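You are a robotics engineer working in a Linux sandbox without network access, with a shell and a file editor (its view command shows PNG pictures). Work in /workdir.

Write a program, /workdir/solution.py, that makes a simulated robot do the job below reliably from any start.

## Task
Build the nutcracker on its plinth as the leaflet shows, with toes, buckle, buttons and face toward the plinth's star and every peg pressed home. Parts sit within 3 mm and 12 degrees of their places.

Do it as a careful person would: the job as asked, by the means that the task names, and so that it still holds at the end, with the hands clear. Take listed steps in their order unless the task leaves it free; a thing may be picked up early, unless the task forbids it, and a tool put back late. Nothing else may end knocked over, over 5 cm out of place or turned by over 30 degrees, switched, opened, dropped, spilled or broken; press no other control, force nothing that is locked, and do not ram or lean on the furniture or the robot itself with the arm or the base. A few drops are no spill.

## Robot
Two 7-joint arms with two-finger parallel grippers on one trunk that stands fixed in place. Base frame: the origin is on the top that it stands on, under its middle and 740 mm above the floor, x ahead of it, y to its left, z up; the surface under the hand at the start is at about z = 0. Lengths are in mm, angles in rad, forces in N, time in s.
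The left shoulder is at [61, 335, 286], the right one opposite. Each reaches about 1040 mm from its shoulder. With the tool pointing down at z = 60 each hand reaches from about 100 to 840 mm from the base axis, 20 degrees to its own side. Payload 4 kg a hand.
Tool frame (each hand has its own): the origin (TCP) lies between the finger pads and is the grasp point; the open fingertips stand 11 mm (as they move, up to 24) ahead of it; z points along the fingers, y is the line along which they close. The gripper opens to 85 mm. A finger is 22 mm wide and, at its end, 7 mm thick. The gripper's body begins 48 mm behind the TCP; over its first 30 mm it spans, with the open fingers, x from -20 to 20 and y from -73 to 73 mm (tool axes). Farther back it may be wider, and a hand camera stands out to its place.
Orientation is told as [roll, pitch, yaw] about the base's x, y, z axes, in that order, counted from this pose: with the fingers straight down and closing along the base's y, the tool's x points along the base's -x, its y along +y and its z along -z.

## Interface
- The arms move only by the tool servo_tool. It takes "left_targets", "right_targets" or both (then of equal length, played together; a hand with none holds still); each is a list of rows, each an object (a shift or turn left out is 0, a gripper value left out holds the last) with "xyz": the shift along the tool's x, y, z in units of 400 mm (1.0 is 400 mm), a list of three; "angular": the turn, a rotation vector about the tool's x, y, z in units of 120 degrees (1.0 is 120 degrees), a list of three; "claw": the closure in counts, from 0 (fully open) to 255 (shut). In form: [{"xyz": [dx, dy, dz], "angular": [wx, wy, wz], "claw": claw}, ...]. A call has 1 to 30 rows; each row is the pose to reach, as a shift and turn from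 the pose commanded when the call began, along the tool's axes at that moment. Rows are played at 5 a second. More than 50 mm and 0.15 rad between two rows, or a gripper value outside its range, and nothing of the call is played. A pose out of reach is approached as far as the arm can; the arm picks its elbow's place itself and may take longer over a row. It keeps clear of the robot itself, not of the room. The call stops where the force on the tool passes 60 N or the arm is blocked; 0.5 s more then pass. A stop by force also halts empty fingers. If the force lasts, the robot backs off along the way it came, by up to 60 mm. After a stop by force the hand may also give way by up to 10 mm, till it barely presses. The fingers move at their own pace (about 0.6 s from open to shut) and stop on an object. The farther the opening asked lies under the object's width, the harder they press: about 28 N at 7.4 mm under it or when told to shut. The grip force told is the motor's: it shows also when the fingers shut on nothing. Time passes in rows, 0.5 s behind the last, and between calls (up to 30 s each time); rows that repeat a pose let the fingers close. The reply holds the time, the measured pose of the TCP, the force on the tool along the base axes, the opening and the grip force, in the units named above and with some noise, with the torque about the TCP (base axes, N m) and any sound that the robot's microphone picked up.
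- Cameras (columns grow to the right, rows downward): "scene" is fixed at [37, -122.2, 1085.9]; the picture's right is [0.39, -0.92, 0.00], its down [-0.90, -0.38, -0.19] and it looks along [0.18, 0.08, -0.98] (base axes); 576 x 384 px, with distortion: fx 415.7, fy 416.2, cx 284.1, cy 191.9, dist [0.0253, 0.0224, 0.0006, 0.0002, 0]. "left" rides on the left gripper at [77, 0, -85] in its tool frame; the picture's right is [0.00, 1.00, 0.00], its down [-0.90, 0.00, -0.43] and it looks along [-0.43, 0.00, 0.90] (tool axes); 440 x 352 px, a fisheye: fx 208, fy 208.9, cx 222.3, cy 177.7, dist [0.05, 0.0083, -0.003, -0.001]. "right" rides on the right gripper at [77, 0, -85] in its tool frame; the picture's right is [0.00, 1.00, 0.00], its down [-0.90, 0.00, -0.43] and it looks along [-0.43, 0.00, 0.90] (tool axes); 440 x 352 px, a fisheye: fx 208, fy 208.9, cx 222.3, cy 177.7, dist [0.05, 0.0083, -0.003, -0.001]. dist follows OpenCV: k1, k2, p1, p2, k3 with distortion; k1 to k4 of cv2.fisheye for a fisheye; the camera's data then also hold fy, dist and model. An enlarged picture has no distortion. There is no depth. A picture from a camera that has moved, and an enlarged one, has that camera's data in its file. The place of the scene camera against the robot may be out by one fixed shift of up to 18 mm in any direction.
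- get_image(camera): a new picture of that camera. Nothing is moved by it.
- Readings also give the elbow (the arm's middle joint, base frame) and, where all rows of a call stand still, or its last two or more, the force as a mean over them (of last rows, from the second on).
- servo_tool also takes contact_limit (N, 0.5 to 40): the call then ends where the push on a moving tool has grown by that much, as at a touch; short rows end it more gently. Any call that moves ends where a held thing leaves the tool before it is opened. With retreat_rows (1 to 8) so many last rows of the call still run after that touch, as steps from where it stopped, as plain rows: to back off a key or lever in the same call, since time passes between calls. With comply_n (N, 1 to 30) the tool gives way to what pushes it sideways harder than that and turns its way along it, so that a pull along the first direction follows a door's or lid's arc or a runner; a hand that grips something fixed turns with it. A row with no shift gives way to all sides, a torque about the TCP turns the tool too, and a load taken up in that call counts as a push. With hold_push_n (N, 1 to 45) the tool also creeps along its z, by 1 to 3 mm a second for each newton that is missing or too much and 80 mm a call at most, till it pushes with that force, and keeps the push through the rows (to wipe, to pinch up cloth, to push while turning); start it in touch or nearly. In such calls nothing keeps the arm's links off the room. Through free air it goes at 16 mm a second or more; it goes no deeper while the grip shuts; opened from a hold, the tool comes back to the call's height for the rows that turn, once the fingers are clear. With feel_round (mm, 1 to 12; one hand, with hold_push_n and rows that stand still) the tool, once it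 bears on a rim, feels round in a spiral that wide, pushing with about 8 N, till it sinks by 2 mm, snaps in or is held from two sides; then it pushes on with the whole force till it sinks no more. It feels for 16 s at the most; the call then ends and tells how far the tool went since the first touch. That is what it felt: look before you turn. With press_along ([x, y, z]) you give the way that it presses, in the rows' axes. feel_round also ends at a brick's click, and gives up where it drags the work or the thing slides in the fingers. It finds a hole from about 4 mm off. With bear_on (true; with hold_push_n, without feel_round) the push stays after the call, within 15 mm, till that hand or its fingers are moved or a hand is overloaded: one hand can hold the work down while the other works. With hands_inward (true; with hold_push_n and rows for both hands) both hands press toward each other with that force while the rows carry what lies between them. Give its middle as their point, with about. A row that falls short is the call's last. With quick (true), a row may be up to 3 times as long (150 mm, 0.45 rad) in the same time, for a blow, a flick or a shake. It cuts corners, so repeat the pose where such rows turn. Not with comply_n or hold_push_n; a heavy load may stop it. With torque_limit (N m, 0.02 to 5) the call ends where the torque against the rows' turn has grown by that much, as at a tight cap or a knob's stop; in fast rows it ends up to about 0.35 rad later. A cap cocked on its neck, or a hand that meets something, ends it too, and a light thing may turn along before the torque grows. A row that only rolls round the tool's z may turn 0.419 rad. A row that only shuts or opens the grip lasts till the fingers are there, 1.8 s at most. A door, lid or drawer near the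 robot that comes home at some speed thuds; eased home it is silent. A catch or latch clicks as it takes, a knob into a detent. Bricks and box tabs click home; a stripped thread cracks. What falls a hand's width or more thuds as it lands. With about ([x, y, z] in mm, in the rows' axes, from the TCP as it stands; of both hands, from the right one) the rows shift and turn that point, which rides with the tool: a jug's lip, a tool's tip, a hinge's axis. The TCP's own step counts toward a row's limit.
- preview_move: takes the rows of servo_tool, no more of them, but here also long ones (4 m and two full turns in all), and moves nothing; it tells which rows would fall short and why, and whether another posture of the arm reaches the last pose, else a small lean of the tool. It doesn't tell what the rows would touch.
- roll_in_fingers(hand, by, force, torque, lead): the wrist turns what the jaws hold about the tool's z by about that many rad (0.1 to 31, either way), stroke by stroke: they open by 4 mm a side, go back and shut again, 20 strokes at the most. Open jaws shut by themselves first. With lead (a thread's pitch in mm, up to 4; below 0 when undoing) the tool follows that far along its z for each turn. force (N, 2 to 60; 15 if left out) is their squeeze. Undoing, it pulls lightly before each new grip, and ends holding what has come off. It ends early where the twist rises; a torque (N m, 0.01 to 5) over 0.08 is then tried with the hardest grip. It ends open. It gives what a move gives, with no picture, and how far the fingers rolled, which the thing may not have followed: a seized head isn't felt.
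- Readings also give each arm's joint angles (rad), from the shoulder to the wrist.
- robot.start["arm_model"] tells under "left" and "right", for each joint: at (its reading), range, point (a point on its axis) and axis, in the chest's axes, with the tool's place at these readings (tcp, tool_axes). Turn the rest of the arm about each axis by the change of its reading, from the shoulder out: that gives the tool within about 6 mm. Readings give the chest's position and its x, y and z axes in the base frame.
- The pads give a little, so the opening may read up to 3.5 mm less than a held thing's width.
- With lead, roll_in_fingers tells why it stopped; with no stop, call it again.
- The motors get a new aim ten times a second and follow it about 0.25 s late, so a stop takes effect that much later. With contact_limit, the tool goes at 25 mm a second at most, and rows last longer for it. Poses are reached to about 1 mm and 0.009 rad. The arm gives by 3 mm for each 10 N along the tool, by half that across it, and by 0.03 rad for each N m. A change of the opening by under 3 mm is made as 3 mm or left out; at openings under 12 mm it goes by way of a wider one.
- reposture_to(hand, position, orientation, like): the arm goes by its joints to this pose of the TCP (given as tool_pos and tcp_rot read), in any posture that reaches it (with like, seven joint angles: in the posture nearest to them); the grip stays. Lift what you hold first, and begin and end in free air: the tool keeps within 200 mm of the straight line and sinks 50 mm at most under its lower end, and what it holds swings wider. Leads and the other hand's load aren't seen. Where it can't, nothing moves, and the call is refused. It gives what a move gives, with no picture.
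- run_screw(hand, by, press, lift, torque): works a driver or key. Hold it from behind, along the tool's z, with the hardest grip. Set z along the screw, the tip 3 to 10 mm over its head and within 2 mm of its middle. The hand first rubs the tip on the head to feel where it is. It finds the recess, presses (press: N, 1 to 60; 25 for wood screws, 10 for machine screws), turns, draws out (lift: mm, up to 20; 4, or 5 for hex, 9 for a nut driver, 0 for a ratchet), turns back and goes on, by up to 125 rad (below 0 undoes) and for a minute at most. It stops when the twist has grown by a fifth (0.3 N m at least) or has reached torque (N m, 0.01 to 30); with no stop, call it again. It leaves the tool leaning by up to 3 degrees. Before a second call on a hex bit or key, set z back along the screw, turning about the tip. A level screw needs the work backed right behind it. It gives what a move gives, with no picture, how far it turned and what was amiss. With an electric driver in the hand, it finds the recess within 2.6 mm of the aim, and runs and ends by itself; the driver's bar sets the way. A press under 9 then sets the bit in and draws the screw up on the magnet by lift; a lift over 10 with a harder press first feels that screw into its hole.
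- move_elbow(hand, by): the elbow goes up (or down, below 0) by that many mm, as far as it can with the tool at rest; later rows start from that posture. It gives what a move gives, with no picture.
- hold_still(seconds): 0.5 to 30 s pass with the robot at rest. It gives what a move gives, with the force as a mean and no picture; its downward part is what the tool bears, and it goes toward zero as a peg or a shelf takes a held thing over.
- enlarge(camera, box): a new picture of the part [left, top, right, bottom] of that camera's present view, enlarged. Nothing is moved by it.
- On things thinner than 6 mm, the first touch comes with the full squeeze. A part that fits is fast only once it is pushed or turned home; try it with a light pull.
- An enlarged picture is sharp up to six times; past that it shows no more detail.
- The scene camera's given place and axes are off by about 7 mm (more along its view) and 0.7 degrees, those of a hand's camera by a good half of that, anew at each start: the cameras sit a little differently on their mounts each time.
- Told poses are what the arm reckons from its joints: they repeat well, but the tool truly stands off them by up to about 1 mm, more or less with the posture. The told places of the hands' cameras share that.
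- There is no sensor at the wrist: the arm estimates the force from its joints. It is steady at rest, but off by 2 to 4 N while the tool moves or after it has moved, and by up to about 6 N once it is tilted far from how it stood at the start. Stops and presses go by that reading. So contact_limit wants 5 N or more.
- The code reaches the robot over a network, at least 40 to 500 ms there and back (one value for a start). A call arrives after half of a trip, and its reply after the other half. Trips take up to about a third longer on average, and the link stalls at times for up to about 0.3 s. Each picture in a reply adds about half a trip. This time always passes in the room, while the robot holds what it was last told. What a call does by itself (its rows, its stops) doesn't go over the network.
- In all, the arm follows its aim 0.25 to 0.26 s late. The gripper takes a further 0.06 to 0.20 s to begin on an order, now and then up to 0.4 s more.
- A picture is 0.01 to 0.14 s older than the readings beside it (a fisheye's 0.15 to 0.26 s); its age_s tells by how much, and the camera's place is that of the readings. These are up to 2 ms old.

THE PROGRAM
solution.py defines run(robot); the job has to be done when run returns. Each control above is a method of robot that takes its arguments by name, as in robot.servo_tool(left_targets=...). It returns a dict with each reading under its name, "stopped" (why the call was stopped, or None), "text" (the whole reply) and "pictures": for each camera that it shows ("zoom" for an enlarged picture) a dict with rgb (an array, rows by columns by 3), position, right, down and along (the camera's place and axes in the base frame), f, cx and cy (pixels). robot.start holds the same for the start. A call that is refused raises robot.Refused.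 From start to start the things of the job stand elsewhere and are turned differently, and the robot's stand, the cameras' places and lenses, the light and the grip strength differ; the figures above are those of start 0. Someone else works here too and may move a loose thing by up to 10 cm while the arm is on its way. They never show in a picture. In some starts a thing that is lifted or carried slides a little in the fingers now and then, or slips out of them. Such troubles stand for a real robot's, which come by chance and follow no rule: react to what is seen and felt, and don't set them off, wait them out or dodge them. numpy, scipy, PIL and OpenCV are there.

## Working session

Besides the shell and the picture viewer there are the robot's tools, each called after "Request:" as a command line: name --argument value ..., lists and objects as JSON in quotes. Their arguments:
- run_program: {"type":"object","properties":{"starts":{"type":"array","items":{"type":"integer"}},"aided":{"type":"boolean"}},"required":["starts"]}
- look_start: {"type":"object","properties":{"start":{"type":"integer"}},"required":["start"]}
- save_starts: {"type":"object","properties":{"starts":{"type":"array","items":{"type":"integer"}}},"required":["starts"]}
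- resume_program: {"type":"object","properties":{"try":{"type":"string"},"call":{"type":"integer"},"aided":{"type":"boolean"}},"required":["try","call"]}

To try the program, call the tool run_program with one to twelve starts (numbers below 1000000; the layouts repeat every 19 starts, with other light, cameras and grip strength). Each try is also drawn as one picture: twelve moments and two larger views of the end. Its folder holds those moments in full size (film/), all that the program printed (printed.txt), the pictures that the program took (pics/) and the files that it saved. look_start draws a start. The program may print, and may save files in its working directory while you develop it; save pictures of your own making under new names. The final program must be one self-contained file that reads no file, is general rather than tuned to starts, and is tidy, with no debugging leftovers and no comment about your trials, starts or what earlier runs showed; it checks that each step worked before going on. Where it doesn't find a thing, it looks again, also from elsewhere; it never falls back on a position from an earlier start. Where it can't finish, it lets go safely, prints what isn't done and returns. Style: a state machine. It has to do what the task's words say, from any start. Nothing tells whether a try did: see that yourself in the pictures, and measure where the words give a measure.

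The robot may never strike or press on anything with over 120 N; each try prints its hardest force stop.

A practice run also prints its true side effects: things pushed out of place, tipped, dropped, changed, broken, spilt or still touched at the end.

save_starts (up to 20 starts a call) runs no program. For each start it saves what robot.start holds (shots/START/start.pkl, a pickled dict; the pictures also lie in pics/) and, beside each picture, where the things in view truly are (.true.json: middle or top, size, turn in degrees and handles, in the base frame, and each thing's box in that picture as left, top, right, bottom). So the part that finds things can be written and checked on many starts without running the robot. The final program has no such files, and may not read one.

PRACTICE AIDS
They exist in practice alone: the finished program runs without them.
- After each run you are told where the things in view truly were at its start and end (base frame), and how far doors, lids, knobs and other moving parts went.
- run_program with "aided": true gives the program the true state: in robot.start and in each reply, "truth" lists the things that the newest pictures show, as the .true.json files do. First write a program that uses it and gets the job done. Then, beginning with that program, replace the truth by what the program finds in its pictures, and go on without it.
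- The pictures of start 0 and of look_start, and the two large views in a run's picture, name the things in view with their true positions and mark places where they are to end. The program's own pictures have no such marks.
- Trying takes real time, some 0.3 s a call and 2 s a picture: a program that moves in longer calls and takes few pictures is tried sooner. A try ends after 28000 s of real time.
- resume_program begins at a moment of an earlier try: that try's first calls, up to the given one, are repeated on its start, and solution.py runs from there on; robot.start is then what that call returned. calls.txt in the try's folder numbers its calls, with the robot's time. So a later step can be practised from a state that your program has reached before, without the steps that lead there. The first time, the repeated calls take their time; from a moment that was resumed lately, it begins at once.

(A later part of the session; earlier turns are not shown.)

```bash
cd /workdir/dev; cat p5_room.py
```

```text
# ---------------------------------------------------------------- the parts and the room

class Part:
    """A part of the nutcracker: its seats on the plinth, the stops on its way there, and where it is pressed."""

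    def __init__(self, name, shape, seats, crown, peg_length=10.0, leads=((0, 0, 22),), symmetric=False):
        self.name, self.shape, self.seats, self.symmetric = name, shape, seats, symmetric
        self.crown, self.peg_length, self.leads = np.array(crown, float), peg_length, np.array(leads, float)
        self.body, self.held, self.home, self.not_at = None, False, False, []


def list_parts():
    """The parts in the leaflet's order. The legs share their seats."""
    feet = [(-13, 12, 24), (13, 12, 24)]
    return [
        Part("first leg", LEG, feet, (0, 0, 72)),
        Part("second leg", LEG, feet, (0, 0, 72)),
        Part("drum", DRUM, [(44, -22, 24)], (0, 0, 26), symmetric=True),
        Part("waist", WAIST, [(0, 12, 86)], (0, 0, 26)),
        Part("coat", COAT, [(0, 12, 112)], (0, 0, 48)),
        Part("straight arm", STRAIGHT_ARM, [(23, 12, 160)], (1, 0, 6), 11.5, [(4, 0, 23)]),
        Part("bent arm", BENT_ARM, [(-23, 12, 160)], (-1, 0, 6), 11.5, [(-4, 0, 23)]),
        Part("head", HEAD, [(0, 12, 160)], (0, 0, 40)),
        Part("hat", HAT, [(0, 12, 200)], (0, 0, 42), symmetric=True),
        Part("plume", PLUME, [(0, 12, 242)], (0, 0, 27), 9, symmetric=True),
        Part("staff", STAFF, [(-41, -15, 24)], (0, 0, 174), 12, [(0, 0, 128), (0, 0, 22)], True),
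    ]


def slab(paint, xs, ys, zs):
    return Body(Shape([block(paint, xs, ys, zs)]), np.eye(4))


def grid_over(xs, ys, step, z=0.0):
    x, y = np.meshgrid(np.arange(*xs, step), np.arange(*ys, step), indexing="ij")
    return np.stack([x, y, np.full(x.shape, z)], -1)


class Room:
    """What is known of the table and all that is on it."""

    def __init__(self, arms):
        self.parts, self.figure, self.leaflet, self.boards = list_parts(), None, None, []
        self.set_table(np.array([(-50.0, 650.0), (-550.0, 550.0)]))
        self.posts = [Body(POLE, np.eye(4))] + [Body(ARM_BASE, pose_of(arm.chain.shoulder * (1, 1, 0))) for arm in arms]
        self.usual_cast = np.zeros(3)

    def set_table(self, extent):
        """Takes it that walls stand at the table's far edge and sides."""
        self.extent, self.table = extent, slab("table", *extent, (-40, 0))
        (_, back), (right, left), wide = *extent, (-1500, 1500)
        self.walls = [slab("paper", xs, ys, (-40, 2000)) for xs, ys in (
            ((back - 8, 1500), wide), (wide, (left - 8, 1500)), (wide, (-1500, right + 8)))]

    def scene(self, without=()):
        """The bodies that show in pictures."""
        things = [self.leaflet, *self.boards, self.figure, *(part.body for part in self.parts if not part.held)]
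        return [self.table, *self.posts, *(thing for thing in things if thing and thing not in without)]

    def obstacles(self, without=()):
        return self.scene(without) + self.walls

    def fix(self, part, seat):
        """Makes a part one with the figure."""
        self.figure.shape = self.figure.shape.joined(part.shape, seat)
        part.body, part.home = None, True
        part.seats.remove(seat)

    def top_under(self, points):
        """The height of the table, board or plinth under each point."""
        height = np.zeros(points.shape[:-1])
        for body in [*self.boards, self.figure]:
            centre, half, _ = body.shape.bulks[0]
            over = np.all(np.abs((points - body.pose[:3, 3]) @ body.pose[:3, :2]) < half[:2], -1)
            height[over] = centre[2] + half[2]
        return height

    def settle(self, shape, poses):
        """The poses, raised or lowered till the shape about rests on what is under it."""
        points = carry(poses, shape.skin(200)[0])
        sunk = (self.top_under(points) - points[..., 2]).max(1)
        return shifted(poses, UP * (sunk - np.clip(sunk, -4, 2))[:, None])

    def stands(self, shape):
        """The poses in which the boards' holes and rack hold a shape upright."""
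        spins, stands = pose_of(rot=turn_about("z", np.arange(0, 360, 15))), []
        for board in self.boards:
            with_rack = board.shape is HEAD_BOARD
            if shape in (LEG, DRUM, HEAD, HAT, PLUME):
                stands += [board.pose @ pose_of((*at, 15)) @ spins for at in (HEAD_HOLES if with_rack else BODY_HOLES)]
            elif shape is COAT and not with_rack:
                stands.append(board.pose @ pose_of((70, 50, 15)) @ spins[::12])
            elif shape is STAFF and with_rack:
                stands.append(board.pose @ pose_of((95, 60, 15)) @ spins)
            elif shape in (STRAIGHT_ARM, BENT_ARM) and with_rack:
                near, far = (-21, -69) if shape is STRAIGHT_ARM else (-69, -21)
                stands.append(board.pose @ pose_of([(near, 60, 73), (far, 60, 73)]) @ spins[::12])
        return stands

    def measure_table(self, views):
        """Finds the table's edges."""
        ground = grid_over((-50, 1000), (-900, 900), 10)
        bare = np.zeros(ground.shape[:2], bool)
        for view in views:
            pixels = view.project(ground)
            bare |= view.inside(pixels, 2) & (view.chance_at(pixels, PAINT["table"]) > 0.7)
        labels = cv2.connectedComponents(cv2.morphologyEx(np.uint8(bare), cv2.MORPH_OPEN, np.ones((4, 4), np.uint8)))[1]
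        sizes = np.bincount(labels.ravel())
        bare = (labels > 0) & (sizes[labels] > sizes[1:].max() / 5)
        xs, ys = ground[bare.sum(1) > 12, 0, 0], ground[0, bare.sum(0) > 12, 1]
        self.set_table(np.array([(xs.min(), xs.max() + 5), (ys.min() - 5, ys.max() + 5)]))

    def find_large(self, views, shape, step, turns, least=1.0):
        """The best pose of a large thing that stands on the table, or None."""
        witness = Witness(views, self.scene())
        seeds = pose_of(grid_over(*self.extent, step).reshape(-1, 1, 3), turns).reshape(-1, 4, 4)
        poses, scores = witness.search(shape, seeds, np.array([step, step, 0, 0, 0, 12]) * 0.6, rounds=12)
        shown = witness.weigh(shape, poses[:1], 700)[1][0]
        return poses[0] if scores[0] > least * max(shown, 7000) else None

    def find_figure(self, views):
        """Finds the plinth with what is built on it; a bare one is told end from end by its holes."""
        shape, before, self.figure = self.figure.shape if self.figure else PLINTH, self.figure, None
        pose = self.find_large(views, shape, 25, turn_about("z", np.arange(0, 360, 20)), 0.5)
        if pose is None:
            self.figure = before
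        elif shape is PLINTH:
            self.figure = self.best_by_holes(views, pose, [(PLINTH, 24, PLINTH_HOLES)])
        else:
            poses = [pose, pose @ pose_of(rot=turn_about("z", 180))]
            witness, slack = Witness(views, self.scene()), (6, 6, 0.3, 0.05, 0.05, 5)
            self.figure = max((judge(witness, self.scene(), shape, pose, slack) for pose in poses),
                              key=lambda trial: trial.score).body
        return pose is not None

    def find_furniture(self, views):
        if not self.leaflet:
            pose = self.find_large(views, LEAFLET, 40, turn_about("z", np.arange(-150, -29, 15)) @ LEAFLET_LEAN, 0.2)
            if pose is not None:
                leaflet = Body(LEAFLET, pose)
                fit([copy.copy(view) for view in views], [leaflet], [(15, 15, 2, 0.5, 0.5, 4)], self.scene(),
                    (25, 16, 10, 6, 3), (3, 0.1))
                self.leaflet = leaflet
        kinds = [(BODY_BOARD, 15, BODY_HOLES), (HEAD_BOARD, 15, HEAD_HOLES + ((95, 60), (-90, 60), (0, 60)))]
        for _ in range(2 - len(self.boards)):
            pose = self.find_large(views, BODY_BOARD, 40, turn_about("z", np.arange(0, 180, 15)))
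            if pose is not None:
                left = [kind for kind in kinds if all(kind[0] is not board.shape for board in self.boards)]
                self.boards.append(self.best_by_holes(views, pose, left))

    def best_by_holes(self, views, pose, kinds):
        """Of these shapes at a pose or half a turn from it, the one whose holes do not show its paint."""
        plain = Body(Shape(kinds[0][0].solids[:1]), pose)
        seeing = [copy.copy(view) for view in views if view.inside(view.project(plain.centre), -120)]
        fit(seeing, [plain], [(8, 8, 0.1, 0.01, 0.01, 4)], self.scene(), (12, 8, 5, 3, 2), (4, 0.1))
        choices = []
        for (shape, top, holes), spin in itertools.product(kinds, (0, 180)):
            body, marks = Body(shape, plain.pose @ pose_of(rot=turn_about("z", spin))), []
            points = carry(body.pose, np.c_[holes, np.full(len(holes), top)][:, None] + grid_over((-3, 4), (-3, 4), 3).reshape(-1, 3))
            for view in seeing:
                pixels = view.project(points)
                shows = view.inside(pixels[:, 4]) & np.isinf(view.cast(view.hiders + self.posts, pixels[:, 4])[0])
                marks += list(np.maximum(1 - view.chance_at(pixels, plain.shape.solids[0].paint),
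                                         view.chance_at(pixels, PAINT["hole"])).max(1)[shows] - 0.6)
            choices.append((sum(marks), body))
        return max(choices, key=lambda choice: choice[0])[1]

    def find_part(self, part, views, around=None, within=0.0, closely=False):
        """The likeliest poses of a part, anywhere or near a point, their scores and the mean score by area."""
        shape, witness = part.shape, Witness(views, self.scene([part.body]))
        paints = np.bincount(shape.skin(200)[2], minlength=len(PAINTS))
        step = np.clip(shape.radius / 3, 6, 10)
        places = grid_over(*self.extent, step).reshape(-1, 3)
        stands = np.concatenate(self.stands(shape) or [np.zeros((0, 4, 4))])

        def wanted(points):
            if around is not None:
                return np.linalg.norm((points - around)[:, :2], axis=1) < within
            return np.all([np.linalg.norm((points - spot)[:, :2], axis=1) > 30 for spot in [(9e3, 0, 0), *part.not_at]], 0)

        places, stands = places[wanted(places)], stands[wanted(carry(stands, shape.centre))]
        places[:, 2] = self.top_under(places)
        turns = resting_turns(shape)
        heights = -((shape.corners - shape.centre) @ turns[:, 2].T).min(0)
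        places = places[witness.standing_out(places + UP * heights.min(), np.nonzero(paints > 20)[0])]
        found = []
        if len(places):
            seeds = shifted(poses_at(shape, places, turns), UP * np.tile(heights, len(places))[:, None])
            found.append(witness.search(shape, seeds, np.array([4, 4, 2, 14, 14, 14]), 24 if closely else 12,
                                        self.settle, 12 if closely else 8))
        if part.body and around is not None:
            found.append(witness.search(shape, part.body.pose[None], np.array([2, 2, 2, 5, 5, 5]), rounds=8))
        if len(stands):
            poses, scores = witness.search(shape, stands, np.array([1.5, 1.5, 0.7, 0.7, 0.7, 4]), 8, rounds=8)
            found.append((poses, scores * 1.08))
        if not found:
            return np.zeros((0, 4, 4)), np.zeros(0), 0.0
        poses, scores = (np.concatenate(column) for column in zip(*found))
        poses, scores = poses[np.argsort(-scores)], -np.sort(-scores)
        return poses, scores, scores[0] / max(witness.weigh(shape, poses[:1], 700)[1][0], shape.skin(200)[3] * 25)

    def find_parts(self, views, parts):
        """Roughly finds parts, the large ones first, and each once more with the others known."""
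        for part in parts:
            part.body = None
        for part in sorted(parts, key=lambda part: -part.shape.skin(200)[3]) * 2:
            poses, _, quality = self.find_part(part, views)
            part.body = Body(part.shape, poses[0]) if quality > 0.6 else None

    def update_about(self, views, parts, point):
        """Corrects the poses of the boards and of these parts from close views of a point."""
        for board in self.boards:
            if clearance([board], point[None, None], 0)[0] < FAR:
                fit([copy.copy(view) for view in views], [board], [(4, 4, 0.3, 0.02, 0.02, 1)], self.scene([board]),
                    (8, 5, 3, 2, 1), (0.5, 0.1))
        for part in parts:
            poses, _, quality = self.find_part(part, views, part.body.centre if part.body else point, 40 if part.body else 130)
            if quality > 1.5:
                trial = judge(Witness(views, self.scene([part.body])), self.scene([part.body]), part.shape, poses[0])
                part.body = trial.body if trial.share > 0.55 else part.body

    def sinking(self, body):
        """How deep a body lies in the table or a board, but for a peg in a hole."""
        points = carry(body.pose, body.shape.skin(200)[0])
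        if body.pose[2, 2] > 0.99 and points[:, 2].min() > 0:
            return 0.0
        return max((self.top_under(points) - points[:, 2]).max(), 0.0)

    def pin_down(self, part, views, around, within):
        """Finds a part's exact pose in close views. Returns by how much it beats the same pose
        turned half round, or None if the part is not there."""
        shape, scene = part.shape, self.scene([part.body])
        poses, scores, quality = self.find_part(part, views, around, within, closely=True)
        if quality < 1.0:
            return None
        witness = Witness(views, scene)
        trials = [judge(witness, scene, shape, pose) for pose in poses[distinct(shape, poses, scores, 4, 3)]]
        for spins in ((), (45, 90, 135, 180, 225, 270, 315), (180,)) if not part.symmetric else ((),):
            trials.sort(key=lambda trial: 150 * max(self.sinking(trial.body) - 2, 0) - trial.score)
            best = trials[0]
            turned = [judge(witness, scene, shape, best.body.pose @ pose_of(rot=turn_about("z", spin))) for spin in spins]
            trials += turned
        if best.share < 0.45 or best.quality < 1.0:
            return None
        part.body = best.body
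        return best.score - turned[0].score if turned else np.inf

    def follow(self, part, pose, views, scene):
        """The pose of a part that should be at this one but may have slid, or None if it is not there."""
        shape, witness = part.shape, Witness(views, scene)
        trials = [judge(witness, scene, shape, pose, (2.5, 2.5, 2.5, 4, 4, 4))]
        if trials[0].share < 0.7:
            steps = np.random.default_rng(0).normal(size=(1500, 6)) * (7, 7, 7, 0.2, 0.2, 0.2)
            poses, scores = witness.search(shape, nudged(pose, steps, carry(pose, shape.centre)),
                                           np.array([3, 3, 3, 8, 8, 8]))
            trials += [judge(witness, scene, shape, other) for other in poses[distinct(shape, poses, scores, 4, 3)]]
        best = max(trials, key=lambda trial: trial.score * (1.08 if trial is trials[0] else 1))
        if best.share < 0.35 or best.quality < 0.8:
            return None
        return spun_like(best.body.pose, pose) if part.symmetric else best.body.pose

    def gauge(self, part, pose, views):
        """Fits the figure and a part at it in the same views. Returns the part's pose, or None if it is not there."""
        scene = self.scene([self.figure, part.body])
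        figure, body = Body(self.figure.shape, self.figure.pose), Body(part.shape, pose)
        hits, count = fit(views, [figure], [(4, 4, 1, 0.3, 0.3, 3)], scene + [body], (8, 5, 3, 2, 1), (1, 0.15))[0][0].sum(0)
        if hits < 0.3 * count + 20:
            raise FigureLost("the figure is not where it was")
        body.pose = self.follow(part, pose, views, scene + [figure])
        if body.pose is None:
            return None
        fit(views, [figure, body], [(1, 1, 1, 0.3, 0.3, 1), (2, 2, 2, 3, 3, 3)], scene, (2, 1, 0.6), (0.6, 0.1))
        self.figure.pose = figure.pose
        return spun_like(body.pose, pose) if part.symmetric else body.pose
```

```bash
cd /workdir/dev; cat p6_plan.py
```

```text
# ---------------------------------------------------------------- grasps

WIDE_SPARE, NARROW_SPARE = 13.0, 9.0    # how much wider than a part the hand opens
GRASP = np.dtype([("tool", float, (4, 4)), ("width", float), ("back", float), ("cost", float), ("aside", float),
                  ("family", int)])


def pad_holds(points, normals, trim):
    """Where the pads can hold a skin that is given in the tool's axes, with its small trimmings apart:
    the TCP's place, the width between the pads, how poor a hold it is, and the middle of the touch."""
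    x, y, z = np.float32(points[np.abs(normals[:, 1]) > 0.4].T)
    facing = normals[np.abs(normals[:, 1]) > 0.4, 1]
    across, tip = (np.float32(a.reshape(-1, 1)) for a in np.meshgrid(
        np.arange(x.min() // 3 - 2, x.max() / 3 + 3) * 3, np.arange(z.min() + 4, z.max() + 24, 2.5)))
    inside = np.minimum(11 - np.abs(x - across), 18.75 - np.abs(z - tip + 18.75))
    some = (inside > 1).sum(1) > 8
    across, tip, inside = across[some], tip[some], inside[some]
    trimmed = (np.abs(trim[:, 0] - across) < 12) & (np.abs(trim[:, 2] - tip + 18.75) < 20)
    sides, costs = [], 0
    for side in (1, -1):
        face = np.where(inside > -1.5, side * y, -99).max(1)
        touch = np.float32((inside > 0.8) & (side * y > face[:, None] - 0.6) & (side * facing > 0.93))
        count, *sums = (touch @ np.c_[np.ones(len(x)), x, z, x * x + z * z]).T
        middle = np.transpose(sums[:2]) / (count[:, None] + 1e-9)
        spread = np.sqrt(np.maximum(sums[2] / (count + 1e-9) - np.sum(middle ** 2, 1), 0.01))
        proud = np.where(trimmed, side * trim[:, 1], -99).max(1, initial=-99) - face
        shallow = np.maximum(4 - np.sum(touch * inside, 1) / (count + 1e-9), 0)
        costs = costs + np.where(count > 2, 3.5 / (spread + 0.7) + 0.25 * np.maximum(proud - 1, 0) + 0.25 * shallow, np.inf)
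        sides.append((face, middle, spread))
    (front, front_middle, front_spread), (rear, rear_middle, rear_spread) = sides
    costs[np.linalg.norm(front_middle - rear_middle, axis=1) > 1 + 0.4 * np.minimum(front_spread, rear_spread)] = np.inf
    costs += np.linalg.norm(front_middle - np.c_[across, tip - 16], axis=1) / 40
    widths = np.clip(front + rear, 0, 85)
    middles = np.c_[front_middle[:, 0], (front - rear) / 2, front_middle[:, 1]]
    return np.c_[across, middles[:, 1], tip[:, 0] - fingertip(widths)], widths, costs, middles


@functools.lru_cache(None)
def pad_skin(shape):
    """Points and normals of a shape without its trimmings, and the trimmings' corners."""
    large = [solid for solid in shape.solids if solid.volume > 300 or solid.paint == PAINT["wood"]]
    trim = [solid.corners for solid in shape.solids if solid not in large]
    return *Shape(large).skin(1500)[:2], np.concatenate(trim + [np.zeros((0, 3))])


@functools.lru_cache(None)
def grasps_across(shape, way):
    """Tool poses in a shape's frame at which the hand holds it, closing level at this angle to its y axis."""
    (points, normals, trim), found = pad_skin(shape), []
    for tilt in range(-135, 136, 15):
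        rot = turn_about("z", way) @ turn_about("y", tilt) @ FINGERS_DOWN
        places, widths, costs, middles = pad_holds(points @ rot, normals @ rot, trim @ rot)
        costs += (np.linalg.norm((middles @ rot.T)[:, :2], axis=1) / 20) ** 2
        fine = (costs < 5) & (widths < 85 - WIDE_SPARE)
        if fine.any():
            grasps = np.zeros(fine.sum(), GRASP)
            grasps["tool"], grasps["width"] = pose_of(places[fine] @ rot.T, rot), widths[fine]
            x, _, z = (points @ rot).T
            nearest = np.where(np.abs(x - places[fine, :1]) < 16, z, np.inf).min(1)
            grasps["back"] = places[fine, 2] + fingertip(widths[fine]) + 12 - nearest
            grasps["cost"], grasps["family"] = costs[fine], tilt
            behind = balls_for(widths[fine])[:, hand_balls(0)[:, 3] > 7]
            found.append(grasps[gaps_at([Body(shape, np.eye(4))], grasps["tool"], behind) > 1])
    return np.concatenate(found + [np.zeros(0, GRASP)])


def grasps_for(part, rot):
    """The grasps on a part in this rotation at which the fingers close about level."""
    ways = np.arange(0, 180, 30 if part.symmetric else 15)
    if abs(rot[2, 2]) < 0.95:
        level = round(np.degrees(np.arctan2(rot[2, 1], rot[2, 0]))) % 180
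        ways = np.unique(np.append(level + np.array([-20, 0, 20]), [] if part.symmetric else [0, 90]))
    found = []
    for way, flip in itertools.product(ways[np.abs((rot @ turn_about("z", ways))[:, 2, 1]) < 0.6], (0, 180)):
        grasps = grasps_across(part.shape, 0 if part.symmetric else way).copy()
        grasps["tool"] = (pose_of(rot=turn_about("z", way * part.symmetric)) @ grasps["tool"]
                          @ pose_of(rot=turn_about("z", flip)))
        grasps["family"] += 1000 * len(found)
        found.append(grasps[leaning(pose_of(rot=rot) @ grasps["tool"]) < 1.5])
    return np.concatenate(found)


def grasp_held(arm):
    """The grasp in which an arm holds its load, as a list of one."""
    x, _, z = carry(arm.grip, pad_skin(arm.load)[0]).T
    back = fingertip(arm.width) + 12 - z[np.abs(x) < 16].min(initial=0)
    return np.array([(inverse(arm.grip), arm.held_width, back, 0, 0, 0)], GRASP)


def leaning(tools):
    """What it costs to work with the fingers so far from straight down."""
    return (degrees_between(tools[..., :3, 2], -UP) / 70) ** 2


def close_costs(obstacles, poses, grasps, spare, rise=0.0):
    """What the tightness costs at these grasps on parts at these poses: shut, rising, opened and backing off."""
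    tools = poses @ grasps["tool"]
    gaps = np.where(leaning(tools) < 2.5, FAR, 0.0)
    stops = [(0, 0, up) for up in np.arange(0, rise + 1, 14)] + [(spare, share, 0) for share in (0, 0.35, 0.7, 1)]
    for wider, share, up in stops:
        k = np.nonzero(gaps > 1.5)[0]
        if len(k):
            there = shifted(backed(tools[k], grasps["back"][k] * share), UP * up)
            gaps[k] = np.minimum(gaps[k], gaps_at(obstacles, there, balls_for(grasps["width"][k] + wider)))
    return tightness(gaps) + leaning(tools)


def tip_costs(obstacles, poses, grasps, spare):
    """The same, quickly, from the fingertips' corners alone."""
    tools, corners = poses @ grasps["tool"], np.ones((len(grasps), 4, 4))
    corners[..., 0], corners[..., 3] = (-10.5, -10.5, 10.5, 10.5), 0.6
    corners[..., 1] = (grasps["width"][:, None] + spare + 13) / 2 * (-1, 1, -1, 1)
    corners[..., 2] = fingertip(grasps["width"][:, None]) - 0.5
    return tightness(gaps_at(obstacles, tools, corners)) + leaning(tools)


def best_of_families(costs, families, count):
    """The numbers of the cheapest member of each family, for so many families."""
    order = np.argsort(costs)[:np.isfinite(costs).sum()]
    return order[np.sort(np.unique(families[order], return_index=True)[1])][:count]


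Way = collections.namedtuple("Way", "inner loaded empty joints cost")


def ways_to(arm, obstacles, shape, poses, grasps, spare, leads=0.0):
    """The arm's ways to grasps on parts at these poses: the tool's pose there and where it is
    in free air with the part and without it, the postures at all three, and the cost."""
    inner = poses @ grasps["tool"]
    loaded, loaded_gaps = arm.climb(obstacles, shifted(inner, leads),
                                    balls_for(grasps["width"], shape, inverse(grasps["tool"])))
    empty, empty_gaps = arm.climb(obstacles, backed(inner, grasps["back"] + 10), balls_for(grasps["width"] + spare))
    joints, costs = arm.postures(obstacles, inner, loaded, empty)
    costs += np.maximum(-inner[:, 1, 3] * np.sign(arm.chain.shoulder[1]), 0) / 150
    return Way(inner, loaded, empty, joints, costs + tightness(np.minimum(loaded_gaps, empty_gaps)) / 3)


Goal = collections.namedtuple("Goal", "pose lead cost seat")
Plan = collections.namedtuple("Plan", "cost arm grasp spare goal pick place")


class Planner:
    """Chooses the hand, the grasp and the goal for a part, the idle arm taken to be parked."""

    def __init__(self, room):
        self.room, self.random = room, np.random.default_rng(2)

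    def hopeful(self, costs, count):
        """The numbers of so many cheap candidates, with some chance for dearer ones."""
        return np.argsort(costs + self.random.random(len(costs)) * 2.5)[:min(count, np.isfinite(costs).sum())]

    def takeable(self, part, pose, obstacles, spare, count):
        """Grasps for which there is room on a part at a pose, and their costs.
        Where room is short, the hand may stand to one side of a part that lies."""
        grasps = grasps_for(part, pose[:3, :3])
        if spare < WIDE_SPARE and abs(pose[2, 2]) < 0.95:
            grasps = np.tile(grasps, 3)
            grasps["aside"] = np.repeat((0, -4, 4), len(grasps) // 3)
            grasps["tool"] = shifted(grasps["tool"], grasps["tool"][:, :3, 1] * grasps["aside"][:, None])
            grasps["cost"] += np.abs(grasps["aside"]) / 4
        grasps = grasps[self.hopeful(grasps["cost"] + tip_costs(obstacles, pose, grasps, spare), count)]
        costs = grasps["cost"] + close_costs(obstacles, pose, grasps, spare)
        return grasps[np.isfinite(costs)], costs[np.isfinite(costs)]

    def seats(self, part):
        figure = self.room.figure.pose
        return [Goal(figure @ pose_of(seat, turn_about("z", spin)), figure[:3, :3] @ part.leads[0], 0.0, seat)
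                for seat in part.seats for spin in (range(0, 360, 15) if part.symmetric else [0])]

    def free_spot(self, part, near):
        """A level place near a point with room to lay a part down and take it again."""
        room, obstacles = self.room, self.room.obstacles([part.body])[1:]
        spots = grid_over((200, 480), (-500, 500), 15).reshape(-1, 3)
        spots[:, 2] = room.top_under(spots)
        rim = spots[:, None] + ways_up(np.arange(0, 360, 30), [0])[0] * (min(part.shape.radius, 45) + 22)
        room_about = (clearance(obstacles, spots[:, None] + UP * FAR, 0) + clearance(obstacles, rim + UP * FAR, 0)
                      - 10 * np.ptp(room.top_under(rim), axis=1))
        return spots[np.argmax(room_about - np.linalg.norm(spots - near, axis=1) / 10 + self.random.random(len(spots)) * 5)]

    def resting_places(self, part, arms):
        """Poses to lay a part down in so that it can be taken for its seat from there."""
        room, seats, goals = self.room, self.seats(part)[::4 if part.symmetric else 1], []
        obstacles = room.obstacles([part.body])
        spots = [self.free_spot(part, (340, np.sign(arm.chain.shoulder[1]) * 170, 0)) for arm in arms]
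        turns = [rot for rot in [part.body.pose[:3, :3], *resting_turns(part.shape)[:len(resting_turns(part.shape)) // 18]]
                 if abs(rot[2, 2]) < 0.3 or (part.shape is WAIST and rot[2, 2] > 0.99)]
        for rot in turns[:2 if part.symmetric else None]:
            lying = pose_of(-rot @ part.shape.centre * (1, 1, 0) - UP * (part.shape.corners @ rot[2]).min(), rot)
            grasps, costs = self.takeable(part, shifted(lying, spots[0] * (1, 1, 0)), [room.table], WIDE_SPARE, 600)
            onward = np.array([costs + close_costs(obstacles, seat.pose, grasps, NARROW_SPARE, seat.lead[2])
                               for seat in seats]).ravel()
            k, g = np.divmod(best_of_families(onward, np.tile(grasps["family"], len(seats)), 12), max(len(grasps), 1))
            if not len(g):
                continue
            seated = np.array([seat.pose for seat in seats])[k] @ grasps["tool"][g]
            onward = onward[k * len(grasps) + g] + [arm.postures(obstacles, seated)[1] for arm in arms]
            for spot in spots:
                poses = pose_of(spot, turn_about("z", np.arange(0, 360, 30))) @ lying
                tools = (poses[:, None] @ grasps["tool"][g]).reshape(-1, 4, 4)
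                taking = np.array([arm.postures(obstacles, tools)[1] for arm in arms]) + tightness(
                    gaps_at(obstacles, tools, hand_balls(50)[hand_balls(50)[:, 3] > 7]) - 5)
                costs = (onward[:, None] + taking.reshape(len(arms), len(poses), -1)).min((0, 2))
                goals += [Goal(pose, UP * 12, 2 + cost, None) for pose, cost in zip(poses, costs) if np.isfinite(cost)]
        return goals

    def choose(self, part, arms, goals, grasps, costs, spare=None):
        """The cheapest plan to bring a part to a goal by one of these grasps, or None.
        Without a spare opening, the part is in the hand already."""
        if not len(grasps) or not goals:
            return None
        obstacles = self.room.obstacles([part.body])
        poses, leads, extras = (np.array(column) for column in list(zip(*goals))[:3])
        g, k = (index.ravel() for index in np.indices((len(grasps), len(goals))))
        tilts = np.einsum("kd,gd->gk", poses[:, 2, :3], grasps["tool"][:, :3, 2]).ravel()
        pairs = self.hopeful(costs[g] + extras[k] + 1.5 * tilts, 5000)
        g, k = g[pairs], k[pairs]
        costs = costs[g] + extras[k] + close_costs(obstacles, poses[k], grasps[g], NARROW_SPARE, leads[0, 2])
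        pairs = best_of_families(costs, grasps["family"][g] * len(goals) + k, 240)
        g, k, costs, plans = g[pairs], k[pairs], costs[pairs], []
        for arm in arms if len(pairs) else []:
            around, total, pick = obstacles + arm.other.bodies(arm.other.parked[1]), costs, None
            if spare:
                taken, index = np.unique(g, return_inverse=True)
                pick = Way(*(column[index] for column in ways_to(
                    arm, around, part.shape, part.body.pose, grasps[taken], spare)))
                total = total + pick.cost + (WIDE_SPARE - spare) / 5
            near = np.nonzero(np.isfinite(total))[0]
            if len(near):
                place = ways_to(arm, around, part.shape, poses[k[near]], grasps[g[near]], NARROW_SPARE, leads[k[near]])
                best = np.argmin(total[near] + place.cost)
                n = near[best]
                plans.append(Plan(total[n] + place.cost[best], arm, grasps[g[n]], spare, goals[k[n]],
                                  pick and Way(*(column[n] for column in pick)), Way(*(column[best] for column in place))))
        return min((plan for plan in plans if np.isfinite(plan.cost)), key=lambda plan: plan.cost, default=None)

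    def plan(self, part, arms):
        """Straight to the seat if that is easy, else by way of laying the part down."""
        plans, obstacles, holding = [], self.room.obstacles([part.body]), [arm for arm in arms if arm.load]
        for direct, enough in ((True, 8), (False, 14)):
            goals = self.seats(part) if direct else self.resting_places(part, arms)
            if holding:
                plans.append(self.choose(part, holding, goals, grasp_held(holding[0]), np.zeros(1)))
            for spare in () if holding else (WIDE_SPARE, NARROW_SPARE):
                if not any(plan and plan.cost < enough for plan in plans):
                    plans.append(self.choose(part, arms, goals, *self.takeable(part, part.body.pose, obstacles, spare, 4000),
                                             spare))
            if any(plan and plan.cost < 10 for plan in plans):
                break
        if not any(plans):
            raise Setback("no grasp suits")
        return min(filter(None, plans), key=lambda plan: plan.cost)

    def pressing(self, part, arm):
        """The tool's pose with its shut fingertips on a part's crown, that in free air above, and the postures."""
        turns = (turn_about("z", np.arange(0, 360, 15))[:, None] @ turn_about("y", [0, -15, 15]) @ FINGERS_DOWN)
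        turns = turns.reshape(-1, 3, 3)
        tips = turns @ (0, 3.5 if part.shape in (PLUME, STAFF) else 0, fingertip(0))
        inner = pose_of(carry(part.body.pose, part.crown) - tips, turns)
        obstacles, balls = self.room.obstacles([part.body]), balls_for(np.zeros(len(inner)))
        around = obstacles + arm.other.bodies(arm.other.parked[1])
        outer, gaps = arm.climb(around + [part.body], shifted(inner, UP * 15), balls)
        joints, costs = arm.postures(around, inner, outer)
        costs += (tightness(np.minimum(gaps, gaps_at(obstacles, shifted(inner, -UP * 6), balls) + 3))
                  + 60 * leaning(inner) + 0.15 * np.abs(joints[:, 1] - arm.joints).sum(1))
        best = costs.argmin()
        return costs[best], inner[best], outer[best], joints[best]
```

```bash
cd /workdir/dev; cat p7_job.py
```

```text
# ---------------------------------------------------------------- the job

SETBACKS_ALLOWED = 12       # for each part
SURVEY_SPOTS = ((470, 420), (470, 110), (160, 130), (160, 480))     # for the left hand; mirrored for the right
ALL_ROUND = np.arange(0, 360, 20)


class Job:
    """The state machine. Each state is a method that returns the next state, or raises a Setback."""

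    def __init__(self, robot):
        self.link = Link(robot)
        self.arms = left, right = [Arm(self.link, hand) for hand in HANDS]
        left.other, right.other = right, left
        self.room = Room(self.arms)
        self.planner, self.random = Planner(self.room), np.random.default_rng(3)
        self.part, self.arm, self.plan, self.views, self.spot = None, None, None, [], None
        self.surveys = self.setbacks = self.misses = self.presses = self.clicks_before = 0
        self.calibrated = self.helping = False

    def run(self):
        state = self.survey
        while state:
            try:
                state = state()
            except Setback as setback:
                print(f"{self.part.name if self.part else 'survey'}: {setback}")
                self.setbacks += 1
                state = functools.partial(self.recover, setback) if self.setbacks < SETBACKS_ALLOWED else None
        self.finish()

    # ---- means that the states share

    def around(self, arm):
        return self.room.obstacles() + arm.other.bodies() + arm.other.held()

    def park(self, arm):
        if gap_between(arm.pose, arm.parked[0])[0] > 5:
            self.helping = False
            arm.travel(arm.route(self.around(arm), arm.parked[1]), arm.parked[0])

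    def travel(self, arm, pose, joints, later=()):
        """Moves an arm through the air. An idle arm that is in its way, now or in later postures, goes first."""
        other, postures = arm.other, np.array([joints, *later])
        if not other.load and min(gaps_at(other.bodies(), arm.chain.forward(postures)[0], arm.balls()).min(),
                                  arm.chain.limb_gaps(other.bodies(), postures).min() + 15) < 30:
            self.park(other)
        try:
            nodes = arm.route(self.around(arm), joints)
        except Setback:
            if other.load:
                raise
            self.park(other)
            nodes = arm.route(self.around(arm), joints)
        arm.travel(nodes, pose)

    def photograph(self, arm, point, radius):
        return arm.photograph(point, radius).develop(self.room.scene() + arm.held() + arm.other.held(),
                                                     self.room.usual_cast)

    def station(self, arm, point, distance, ways, costs, subject=None, others=None):
        """Brings an arm's camera to look at a point, from the best of these ways."""
        room, parked = self.room, arm.other.bodies(arm.other.parked[1])
        hiders = room.obstacles([room.table, subject]) + (others or arm.other.bodies())
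        obstacles = room.obstacles() + (others or (arm.other.bodies() + arm.other.held() if arm.other.load else parked))
        self.travel(arm, *arm.vantage(obstacles, hiders, np.asarray(point, float), ways, distance, costs))

    def look(self, arm, point, radius, distance, elevation, unlike=(), subject=None, along=None):
        """A picture of a point from about this elevation, from another side than the views it is to be unlike."""
        ways, _, elevations = ways_up(ALL_ROUND, np.clip(elevation + np.array([-10, 0, 10, 25]), 15, 88))
        costs = np.abs(elevations - elevation) / 20 + self.random.random(len(ways)) * 0.2
        for view in unlike:
            costs += np.maximum(65 - degrees_between(ways, view.eye - point), 0) / 12
        if along is not None:
            costs -= 2.5 * np.abs(ways @ along)
        self.station(arm, point, distance, ways, costs, subject)
        return self.photograph(arm, point, radius)

    def looks(self, arm, wishes):
        """The pictures of as many of these looks as can be had."""
        views = []
        for point, *wish in wishes:
            alike = [view for view in views if np.linalg.norm(view.project(np.array(point, float)) - view.middle) < 30]
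            with contextlib.suppress(Setback):
                views.append(self.look(arm, np.array(point, float), *wish, alike))
        return views

    def arm_for(self, point):
        return self.arms[int(point[1] < 0)]

    def calibrate(self, arm):
        """Finds how the camera sits on its hand, from views of the plinth."""
        figure = self.room.figure
        views = self.looks(arm, [(figure.centre, 100, 240, elevation) for elevation in (50, 50, 85, 50)])
        plinth = Body(figure.shape, figure.pose)
        found, _, twist = fit(views, [plinth], [(5, 5, 1, 0.1, 0.1, 2)], self.room.scene([figure]),
                              (12, 8, 5, 3, 2, 1, 0.6), mount_slack=(5, 0.6)) if len(views) > 2 else ([], 0, 0)
        if len(views) < 3 or np.any(found[0, :, 0] < 0.4 * found[0, :, 1]):
            raise FigureLost("the plinth does not show as it should")
        arm.mount, figure.pose = arm.mount @ pose_of(twist[:3], turn(twist[3:])), plinth.pose

    def goal(self, lead=(0, 0, 0)):
        """The tool's pose that puts the held part this far from its seat."""
        return self.room.figure.pose @ shifted(self.spot, lead) @ inverse(self.arm.grip)

    def offset(self, pose):
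        """Where a part at this pose is, counted from its seat, and by how many degrees it is turned from it."""
        seat = self.room.figure.pose @ self.spot
        pose = spun_like(pose, seat) if self.part.symmetric else pose
        return (pose[:3, 3] - seat[:3, 3]) @ self.room.figure.pose[:3, :3], gap_between(pose, seat)[1]

    def call_helper(self, postures):
        """Brings the idle hand's camera to see the seat from the side, clear of the working arm in these postures."""
        arm, part, self.helping = self.arm, self.part, False
        point = carry(self.room.figure.pose @ self.spot, UP * (60 if part.shape is STAFF else 8))
        ghosts = arm.bodies() + arm.held() + [body for joints in postures for body in arm.bodies(joints)]
        eye = (arm.chain.forward(postures[0])[0] @ arm.mount)[:3, 3]
        ways, _, elevations = ways_up(ALL_ROUND, (15, 25, 35, 45))
        costs = (np.abs(elevations - 25) / 20 + np.abs(degrees_between(ways, eye - point) - 90) / 25
                 + np.maximum(ways[:, 1] * np.sign(arm.chain.shoulder[1]), 0))
        for distance in (280, 360):
            with contextlib.suppress(Setback):
                self.station(arm.other, point, distance, ways, costs, self.room.figure, ghosts)
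                self.helping = True
                return

    def gauge(self, pose):
        """The pose of the part, expected at this one near its seat, as both cameras show it with the figure."""
        seat = self.room.figure.pose @ self.spot
        ends = np.concatenate([carry(pose, self.part.shape.corners), carry(seat, [(0, 0, -35)])])
        point = (ends.min(0) + ends.max(0)) / 2
        radius = np.linalg.norm(ends - point, axis=1).max() + 20
        views = [self.photograph(arm, point, radius) for arm in (self.arm, self.arm.other)[:1 + self.helping]]
        return self.room.gauge(self.part, pose, views)

    def gauge_held(self):
        """Measures the held part at the figure. Returns by how much it has moved in the hand (mm, degrees)."""
        arm = self.arm
        pose = self.gauge(arm.pose @ arm.grip)
        if pose is None:
            raise Setback("it does not show in the hand")
        before, arm.grip = arm.grip, inverse(arm.pose) @ pose
        return gap_between(*(grip @ pose_of(self.part.shape.centre) for grip in (before, arm.grip)))

    def let_go(self):
        """Opens the hand and leaves the part where it is."""
        arm, part = self.arm, self.part
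        grasp = grasp_held(arm)[0]
        arm.relax()
        part.body, part.held, arm.load = arm.held()[0], False, None
        away = backed(arm.aim, grasp["back"] + 10)
        arm.way_back = [arm.climb(self.around(arm), away[None], balls_for([grasp["width"] + NARROW_SPARE]))[0][0], away]
        arm.open_to(grasp["width"] + NARROW_SPARE)
        arm.withdraw()

    # ---- states

    def survey(self):
        """Looks over the whole table and finds all that is on it."""
        room, first = self.room, not self.room.figure
        sides = [(arm, np.array([1, np.sign(arm.chain.shoulder[1]), 1])) for arm in self.arms]
        for arm, side in sides:
            ways = ways_up((150, 180, 210), (70, 80))[0]
            arm.parked = arm.parked or arm.vantage(room.obstacles(), [], side * (330, 400, 0), ways, 520, np.zeros(6))
        views, self.surveys, self.helping = [], self.surveys + 1, False
        for arm, side in sides:
            spots = np.c_[SURVEY_SPOTS, np.zeros(4)] + self.random.normal(0, 40, (4, 3)) * (1, 1, 0) * (self.surveys > 1)
            views += self.looks(arm, [(spot * side, 270, 480, 78 if self.surveys % 2 else 62) for spot in spots])
        if first and views:
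            middle = [slab("table", (80, 420), (-480, 480), (-30, 0))]
            room.usual_cast = colour_cast(np.concatenate([view.bare_tones(middle) for view in views]), np.zeros(3))
            room.measure_table([view.develop(room.scene(), room.usual_cast) for view in views])
        if not views or not room.find_figure(views):
            raise FigureLost("the plinth was not found")
        room.find_furniture(views)
        if not room.leaflet or len(room.boards) < 2:
            raise FigureLost("the boards and the leaflet were not all found")
        loose = [part for part in room.parts if not part.home and not part.held]
        for arm in self.arms:
            arm.floor = min(arm.floor, STAFF_HEIGHT)
        for board in room.boards:
            views += self.looks(self.arm_for(board.centre), [(board.centre * (1, 1, 0) + UP * 40, 190, 400, 52)] * 2)
        room.find_parts(views, loose)
        if room.parts[-1].body or room.parts[-1].held:
            for arm in self.arms:
                arm.floor = LOOSE_HEIGHT
        if not self.calibrated:
            for arm in self.arms[::-1]:
                self.calibrate(arm)
            self.calibrated = True
        return self.choose

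    def choose(self):
        """Takes up the first part that is not home."""
        part = next((part for part in self.room.parts if not part.home), None)
        if part is not self.part:
            self.part, self.setbacks, self.misses = part, 0, 0
        return part and (self.inspect if part.held else self.locate)

    def locate(self):
        """Looks closely at the part till its pose is certain, and at what lies next to it."""
        room, part, self.helping = self.room, self.part, False
        if not part.body:
            raise Setback("it was not found")
        centre, size = part.body.centre, part.shape.radius
        arm, distance = self.arm_for(centre), 200 + size
        self.views = [self.look(arm, centre, size + 105, distance + 30, 65, subject=part.body)]
        poses, _, quality = room.find_part(part, self.views, centre, 125)
        margin = None
        if quality > 0.5:
            part.body.pose = poses[0]
            for _ in range(3):
                front = None if part.symmetric else part.body.pose[:3, 1]
                self.views.append(self.look(arm, part.body.centre, size + 35, distance, 50, self.views, part.body, front))
                margin = room.pin_down(part, self.views, part.body.centre, 40)
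                if margin is None or margin > 700:
                    break
        if margin is None:
            part.body, part.not_at = None, part.not_at[-1:] + [centre]
            raise Setback("it is not where it was seen")
        near = [other for other in room.parts if other is not part and not other.home and (
            not other.body or np.linalg.norm(other.body.centre - centre) < 190)]
        room.update_about(self.views, near, centre)
        return self.pick

    def pick(self):
        """Takes the part and lifts it into free air."""
        room, part = self.room, self.part
        plan = self.planner.plan(part, self.arms)
        arm, grasp, self.arm = plan.arm, plan.grasp, plan.arm
        arm.open_to(grasp["width"] + plan.spare)
        self.travel(arm, plan.pick.empty, plan.pick.joints[2], plan.pick.joints)
        arm.enter(backed(plan.pick.inner, grasp["back"] + 10))
        view, scene = self.photograph(arm, part.body.centre, part.shape.radius + 20), room.scene([part.body])
        pose = room.follow(part, part.body.pose, [view], scene)
        if pose is None or np.linalg.norm(carry(pose, part.shape.centre) - part.body.centre) > 5:
            raise Setback("it has moved")
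        before = part.body.pose
        fit(self.views[1:] + [view, copy.copy(view)], [part.body], [(2, 2, 2, 2, 2, 2)], scene, (3, 2, 1, 0.6), (0.5, 0.1))
        part.body.pose = spun_like(part.body.pose, before) if part.symmetric else part.body.pose
        arm.enter(part.body.pose @ grasp["tool"])
        arm.open_to(0)
        if not -5 < arm.width - grasp["width"] < 3:
            arm.open_to(grasp["width"] + plan.spare)
            raise Setback("the fingers did not close on it")
        arm.load, arm.held_width, part.held = part.shape, max(arm.width + 1, grasp["width"]), True
        arm.grip = inverse(arm.pose) @ part.body.pose
        arm.grip[1, 3] = inverse(grasp["tool"])[1, 3] + grasp["aside"]
        top = arm.climb(self.around(arm), arm.aim[None], arm.balls()[None])[0][0]
        arm.way_back = [top]
        arm.go(shifted(arm.aim, UP * 14), 4)
        arm.go(top, 12)
        arm.way_back = []
        return self.inspect

    def inspect(self):
        """Measures how the part sits in the hand."""
        arm, part = self.arm, self.part
        held = arm.held()[0]
        pose = self.room.follow(part, held.pose, [self.photograph(arm, held.centre, part.shape.radius + 15)],
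                                self.room.scene())
        if pose is not None:
            arm.grip = inverse(arm.pose) @ pose
        return self.carry

    def carry(self):
        """Brings the part over its seat, or over a place to lay it down."""
        arm = self.arm
        self.plan = plan = self.planner.plan(self.part, self.arms)
        if plan.goal.seat:
            self.spot = inverse(self.room.figure.pose) @ plan.goal.pose
            self.call_helper(plan.place.joints)
        self.travel(arm, plan.place.loaded, plan.place.joints[1], plan.place.joints)
        return self.align if plan.goal.seat else self.lay_down

    def lay_down(self):
        """Lays the part down to take it anew."""
        arm, inner = self.arm, self.plan.place.inner
        self.setbacks += 1
        arm.enter(shifted(inner, self.plan.goal.lead))
        arm.slide(shifted(inner, -UP * 1.5), 2, contact_limit=6)
        self.let_go()
        return self.locate

    def align(self):
        """Lowers the part to just over its seat, measuring on the way."""
        arm, figure = self.arm, self.room.figure.pose
        slid, turned = self.gauge_held()
        if slid > 6 or turned > 8 or gap_between(figure, self.room.figure.pose)[0] > 8:
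            return self.carry
        for lead in self.part.leads:
            for attempt in range(3):
                arm.enter(self.goal(lead))
                self.gauge_held()
                off, turned = self.offset(arm.pose @ arm.grip)
                if np.linalg.norm(off - lead) < 2 and turned < 2:
                    break
            if lead[2] > 100:
                arm.enter(self.goal(lead))
        return self.insert

    def insert(self):
        """Feels the peg into its hole and pushes it in as far as the grip will."""
        arm, part = self.arm, self.part
        aside = np.append(self.random.normal(0, 0.35 * min(self.misses, 3), 2), 0)
        self.clicks_before, self.presses, above = self.link.clicks, 0, self.goal(aside + UP * (part.peg_length + 4))
        arm.enter(above)
        arm.way_back.append(above)

        def entered():
            return self.offset(arm.pose @ arm.grip)[0][2] < part.peg_length - 2.2

        for _ in range(2):
            if not entered():
                arm.slide(self.goal(aside - UP * 2), 2, contact_limit=7)
        if entered():
            arm.slide(self.goal(aside - UP * 9), 2, contact_limit=18)
            arm.relax()
            if self.link.clicks == self.clicks_before:
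                self.gauge_held()
        if not entered():
            self.misses += 1
            raise Setback("the peg missed its hole")
        self.let_go()
        return self.verify

    def verify(self):
        """Looks whether the part is home."""
        part = self.part
        if not self.helping:
            self.call_helper([self.arm.joints])
        pose = self.gauge(part.body.pose)
        if pose is None:
            raise Setback("it is gone from its seat")
        part.body.pose, (off, turned) = pose, self.offset(pose)
        if np.hypot(*off[:2]) > 3.5 or turned > 12 or off[2] > part.peg_length:
            raise Setback("it does not stand in its seat")
        if off[2] > 1.0 or (self.link.clicks == self.clicks_before and not self.presses):
            return self.press
        self.room.fix(part, self.plan.goal.seat)
        return self.choose

    def press(self):
        """Presses the part home with the shut fingertips."""
        if self.presses > 2:
            raise Setback("it does not go home")
        self.presses += 1
        choices = [(*self.planner.pressing(self.part, arm), arm) for arm in (self.arm, self.arm.other)]
        cost, inner, outer, joints, arm = min(choices, key=lambda choice: choice[0] + 3 * (choice[-1] is not self.arm))
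        if np.isinf(cost):
            raise Setback("there is no room to press it")
        self.arm, self.helping = arm, self.helping and arm is self.arm
        arm.open_to(0)
        self.travel(arm, outer, joints[1], joints)
        arm.enter(shifted(inner, UP * 6))
        arm.way_back.append(arm.aim)
        clicks = self.link.clicks
        for force in (20, 14, 14):
            if self.link.clicks == clicks:
                arm.slide(shifted(inner, -UP * 30), 2, contact_limit=force)
        arm.withdraw()
        self.part.body.pose = self.room.figure.pose @ self.spot
        return self.verify

    def recover(self, setback):
        """Brings the hands back into free air and takes the work up again from what is known."""
        part = self.part
        for arm in self.arms:
            arm.withdraw()
            if arm.load and arm.width < arm.held_width - 5:
                centre = arm.held()[0].centre
                part.body.pose = shifted(part.body.pose, (centre - part.body.centre) * (1, 1, 0))
                arm.load, part.held = None, False
        return self.survey if isinstance(setback, FigureLost) or not part or not part.body else self.choose

    def finish(self):
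        """Leaves the hands empty and clear, and tells what is not done."""
        for arm in self.arms:
            with contextlib.suppress(Setback):
                arm.withdraw()
                if arm.load:
                    self.put_away(arm)
                if arm.parked:
                    self.park(arm)
        undone = [part.name for part in self.room.parts if not part.home]
        print("Not done: " + ", ".join(undone) if undone else "The nutcracker is built.")

    def put_away(self, arm):
        """Lowers what a hand holds onto a free place, just as it is held, and lets go."""
        held = arm.held()[0]
        spot = self.planner.free_spot(self.part, held.centre)
        lowest = min(carry(held.pose, held.shape.corners)[:, 2].min(), carry(arm.pose, arm.balls()[:, :3])[:, 2].min())
        inner = shifted(arm.pose, spot - (*held.centre[:2], lowest))
        outer = arm.climb(self.around(arm), inner[None], arm.balls()[None])[0]
        joints, costs = arm.postures(self.around(arm), inner[None], outer)
        if np.isfinite(costs[0]):
            self.travel(arm, outer[0], joints[0, 1])
        arm.slide(shifted(arm.aim, -UP * 400), 5, contact_limit=7)
        self.let_go()


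def run(robot):
    Job(robot).run()
```

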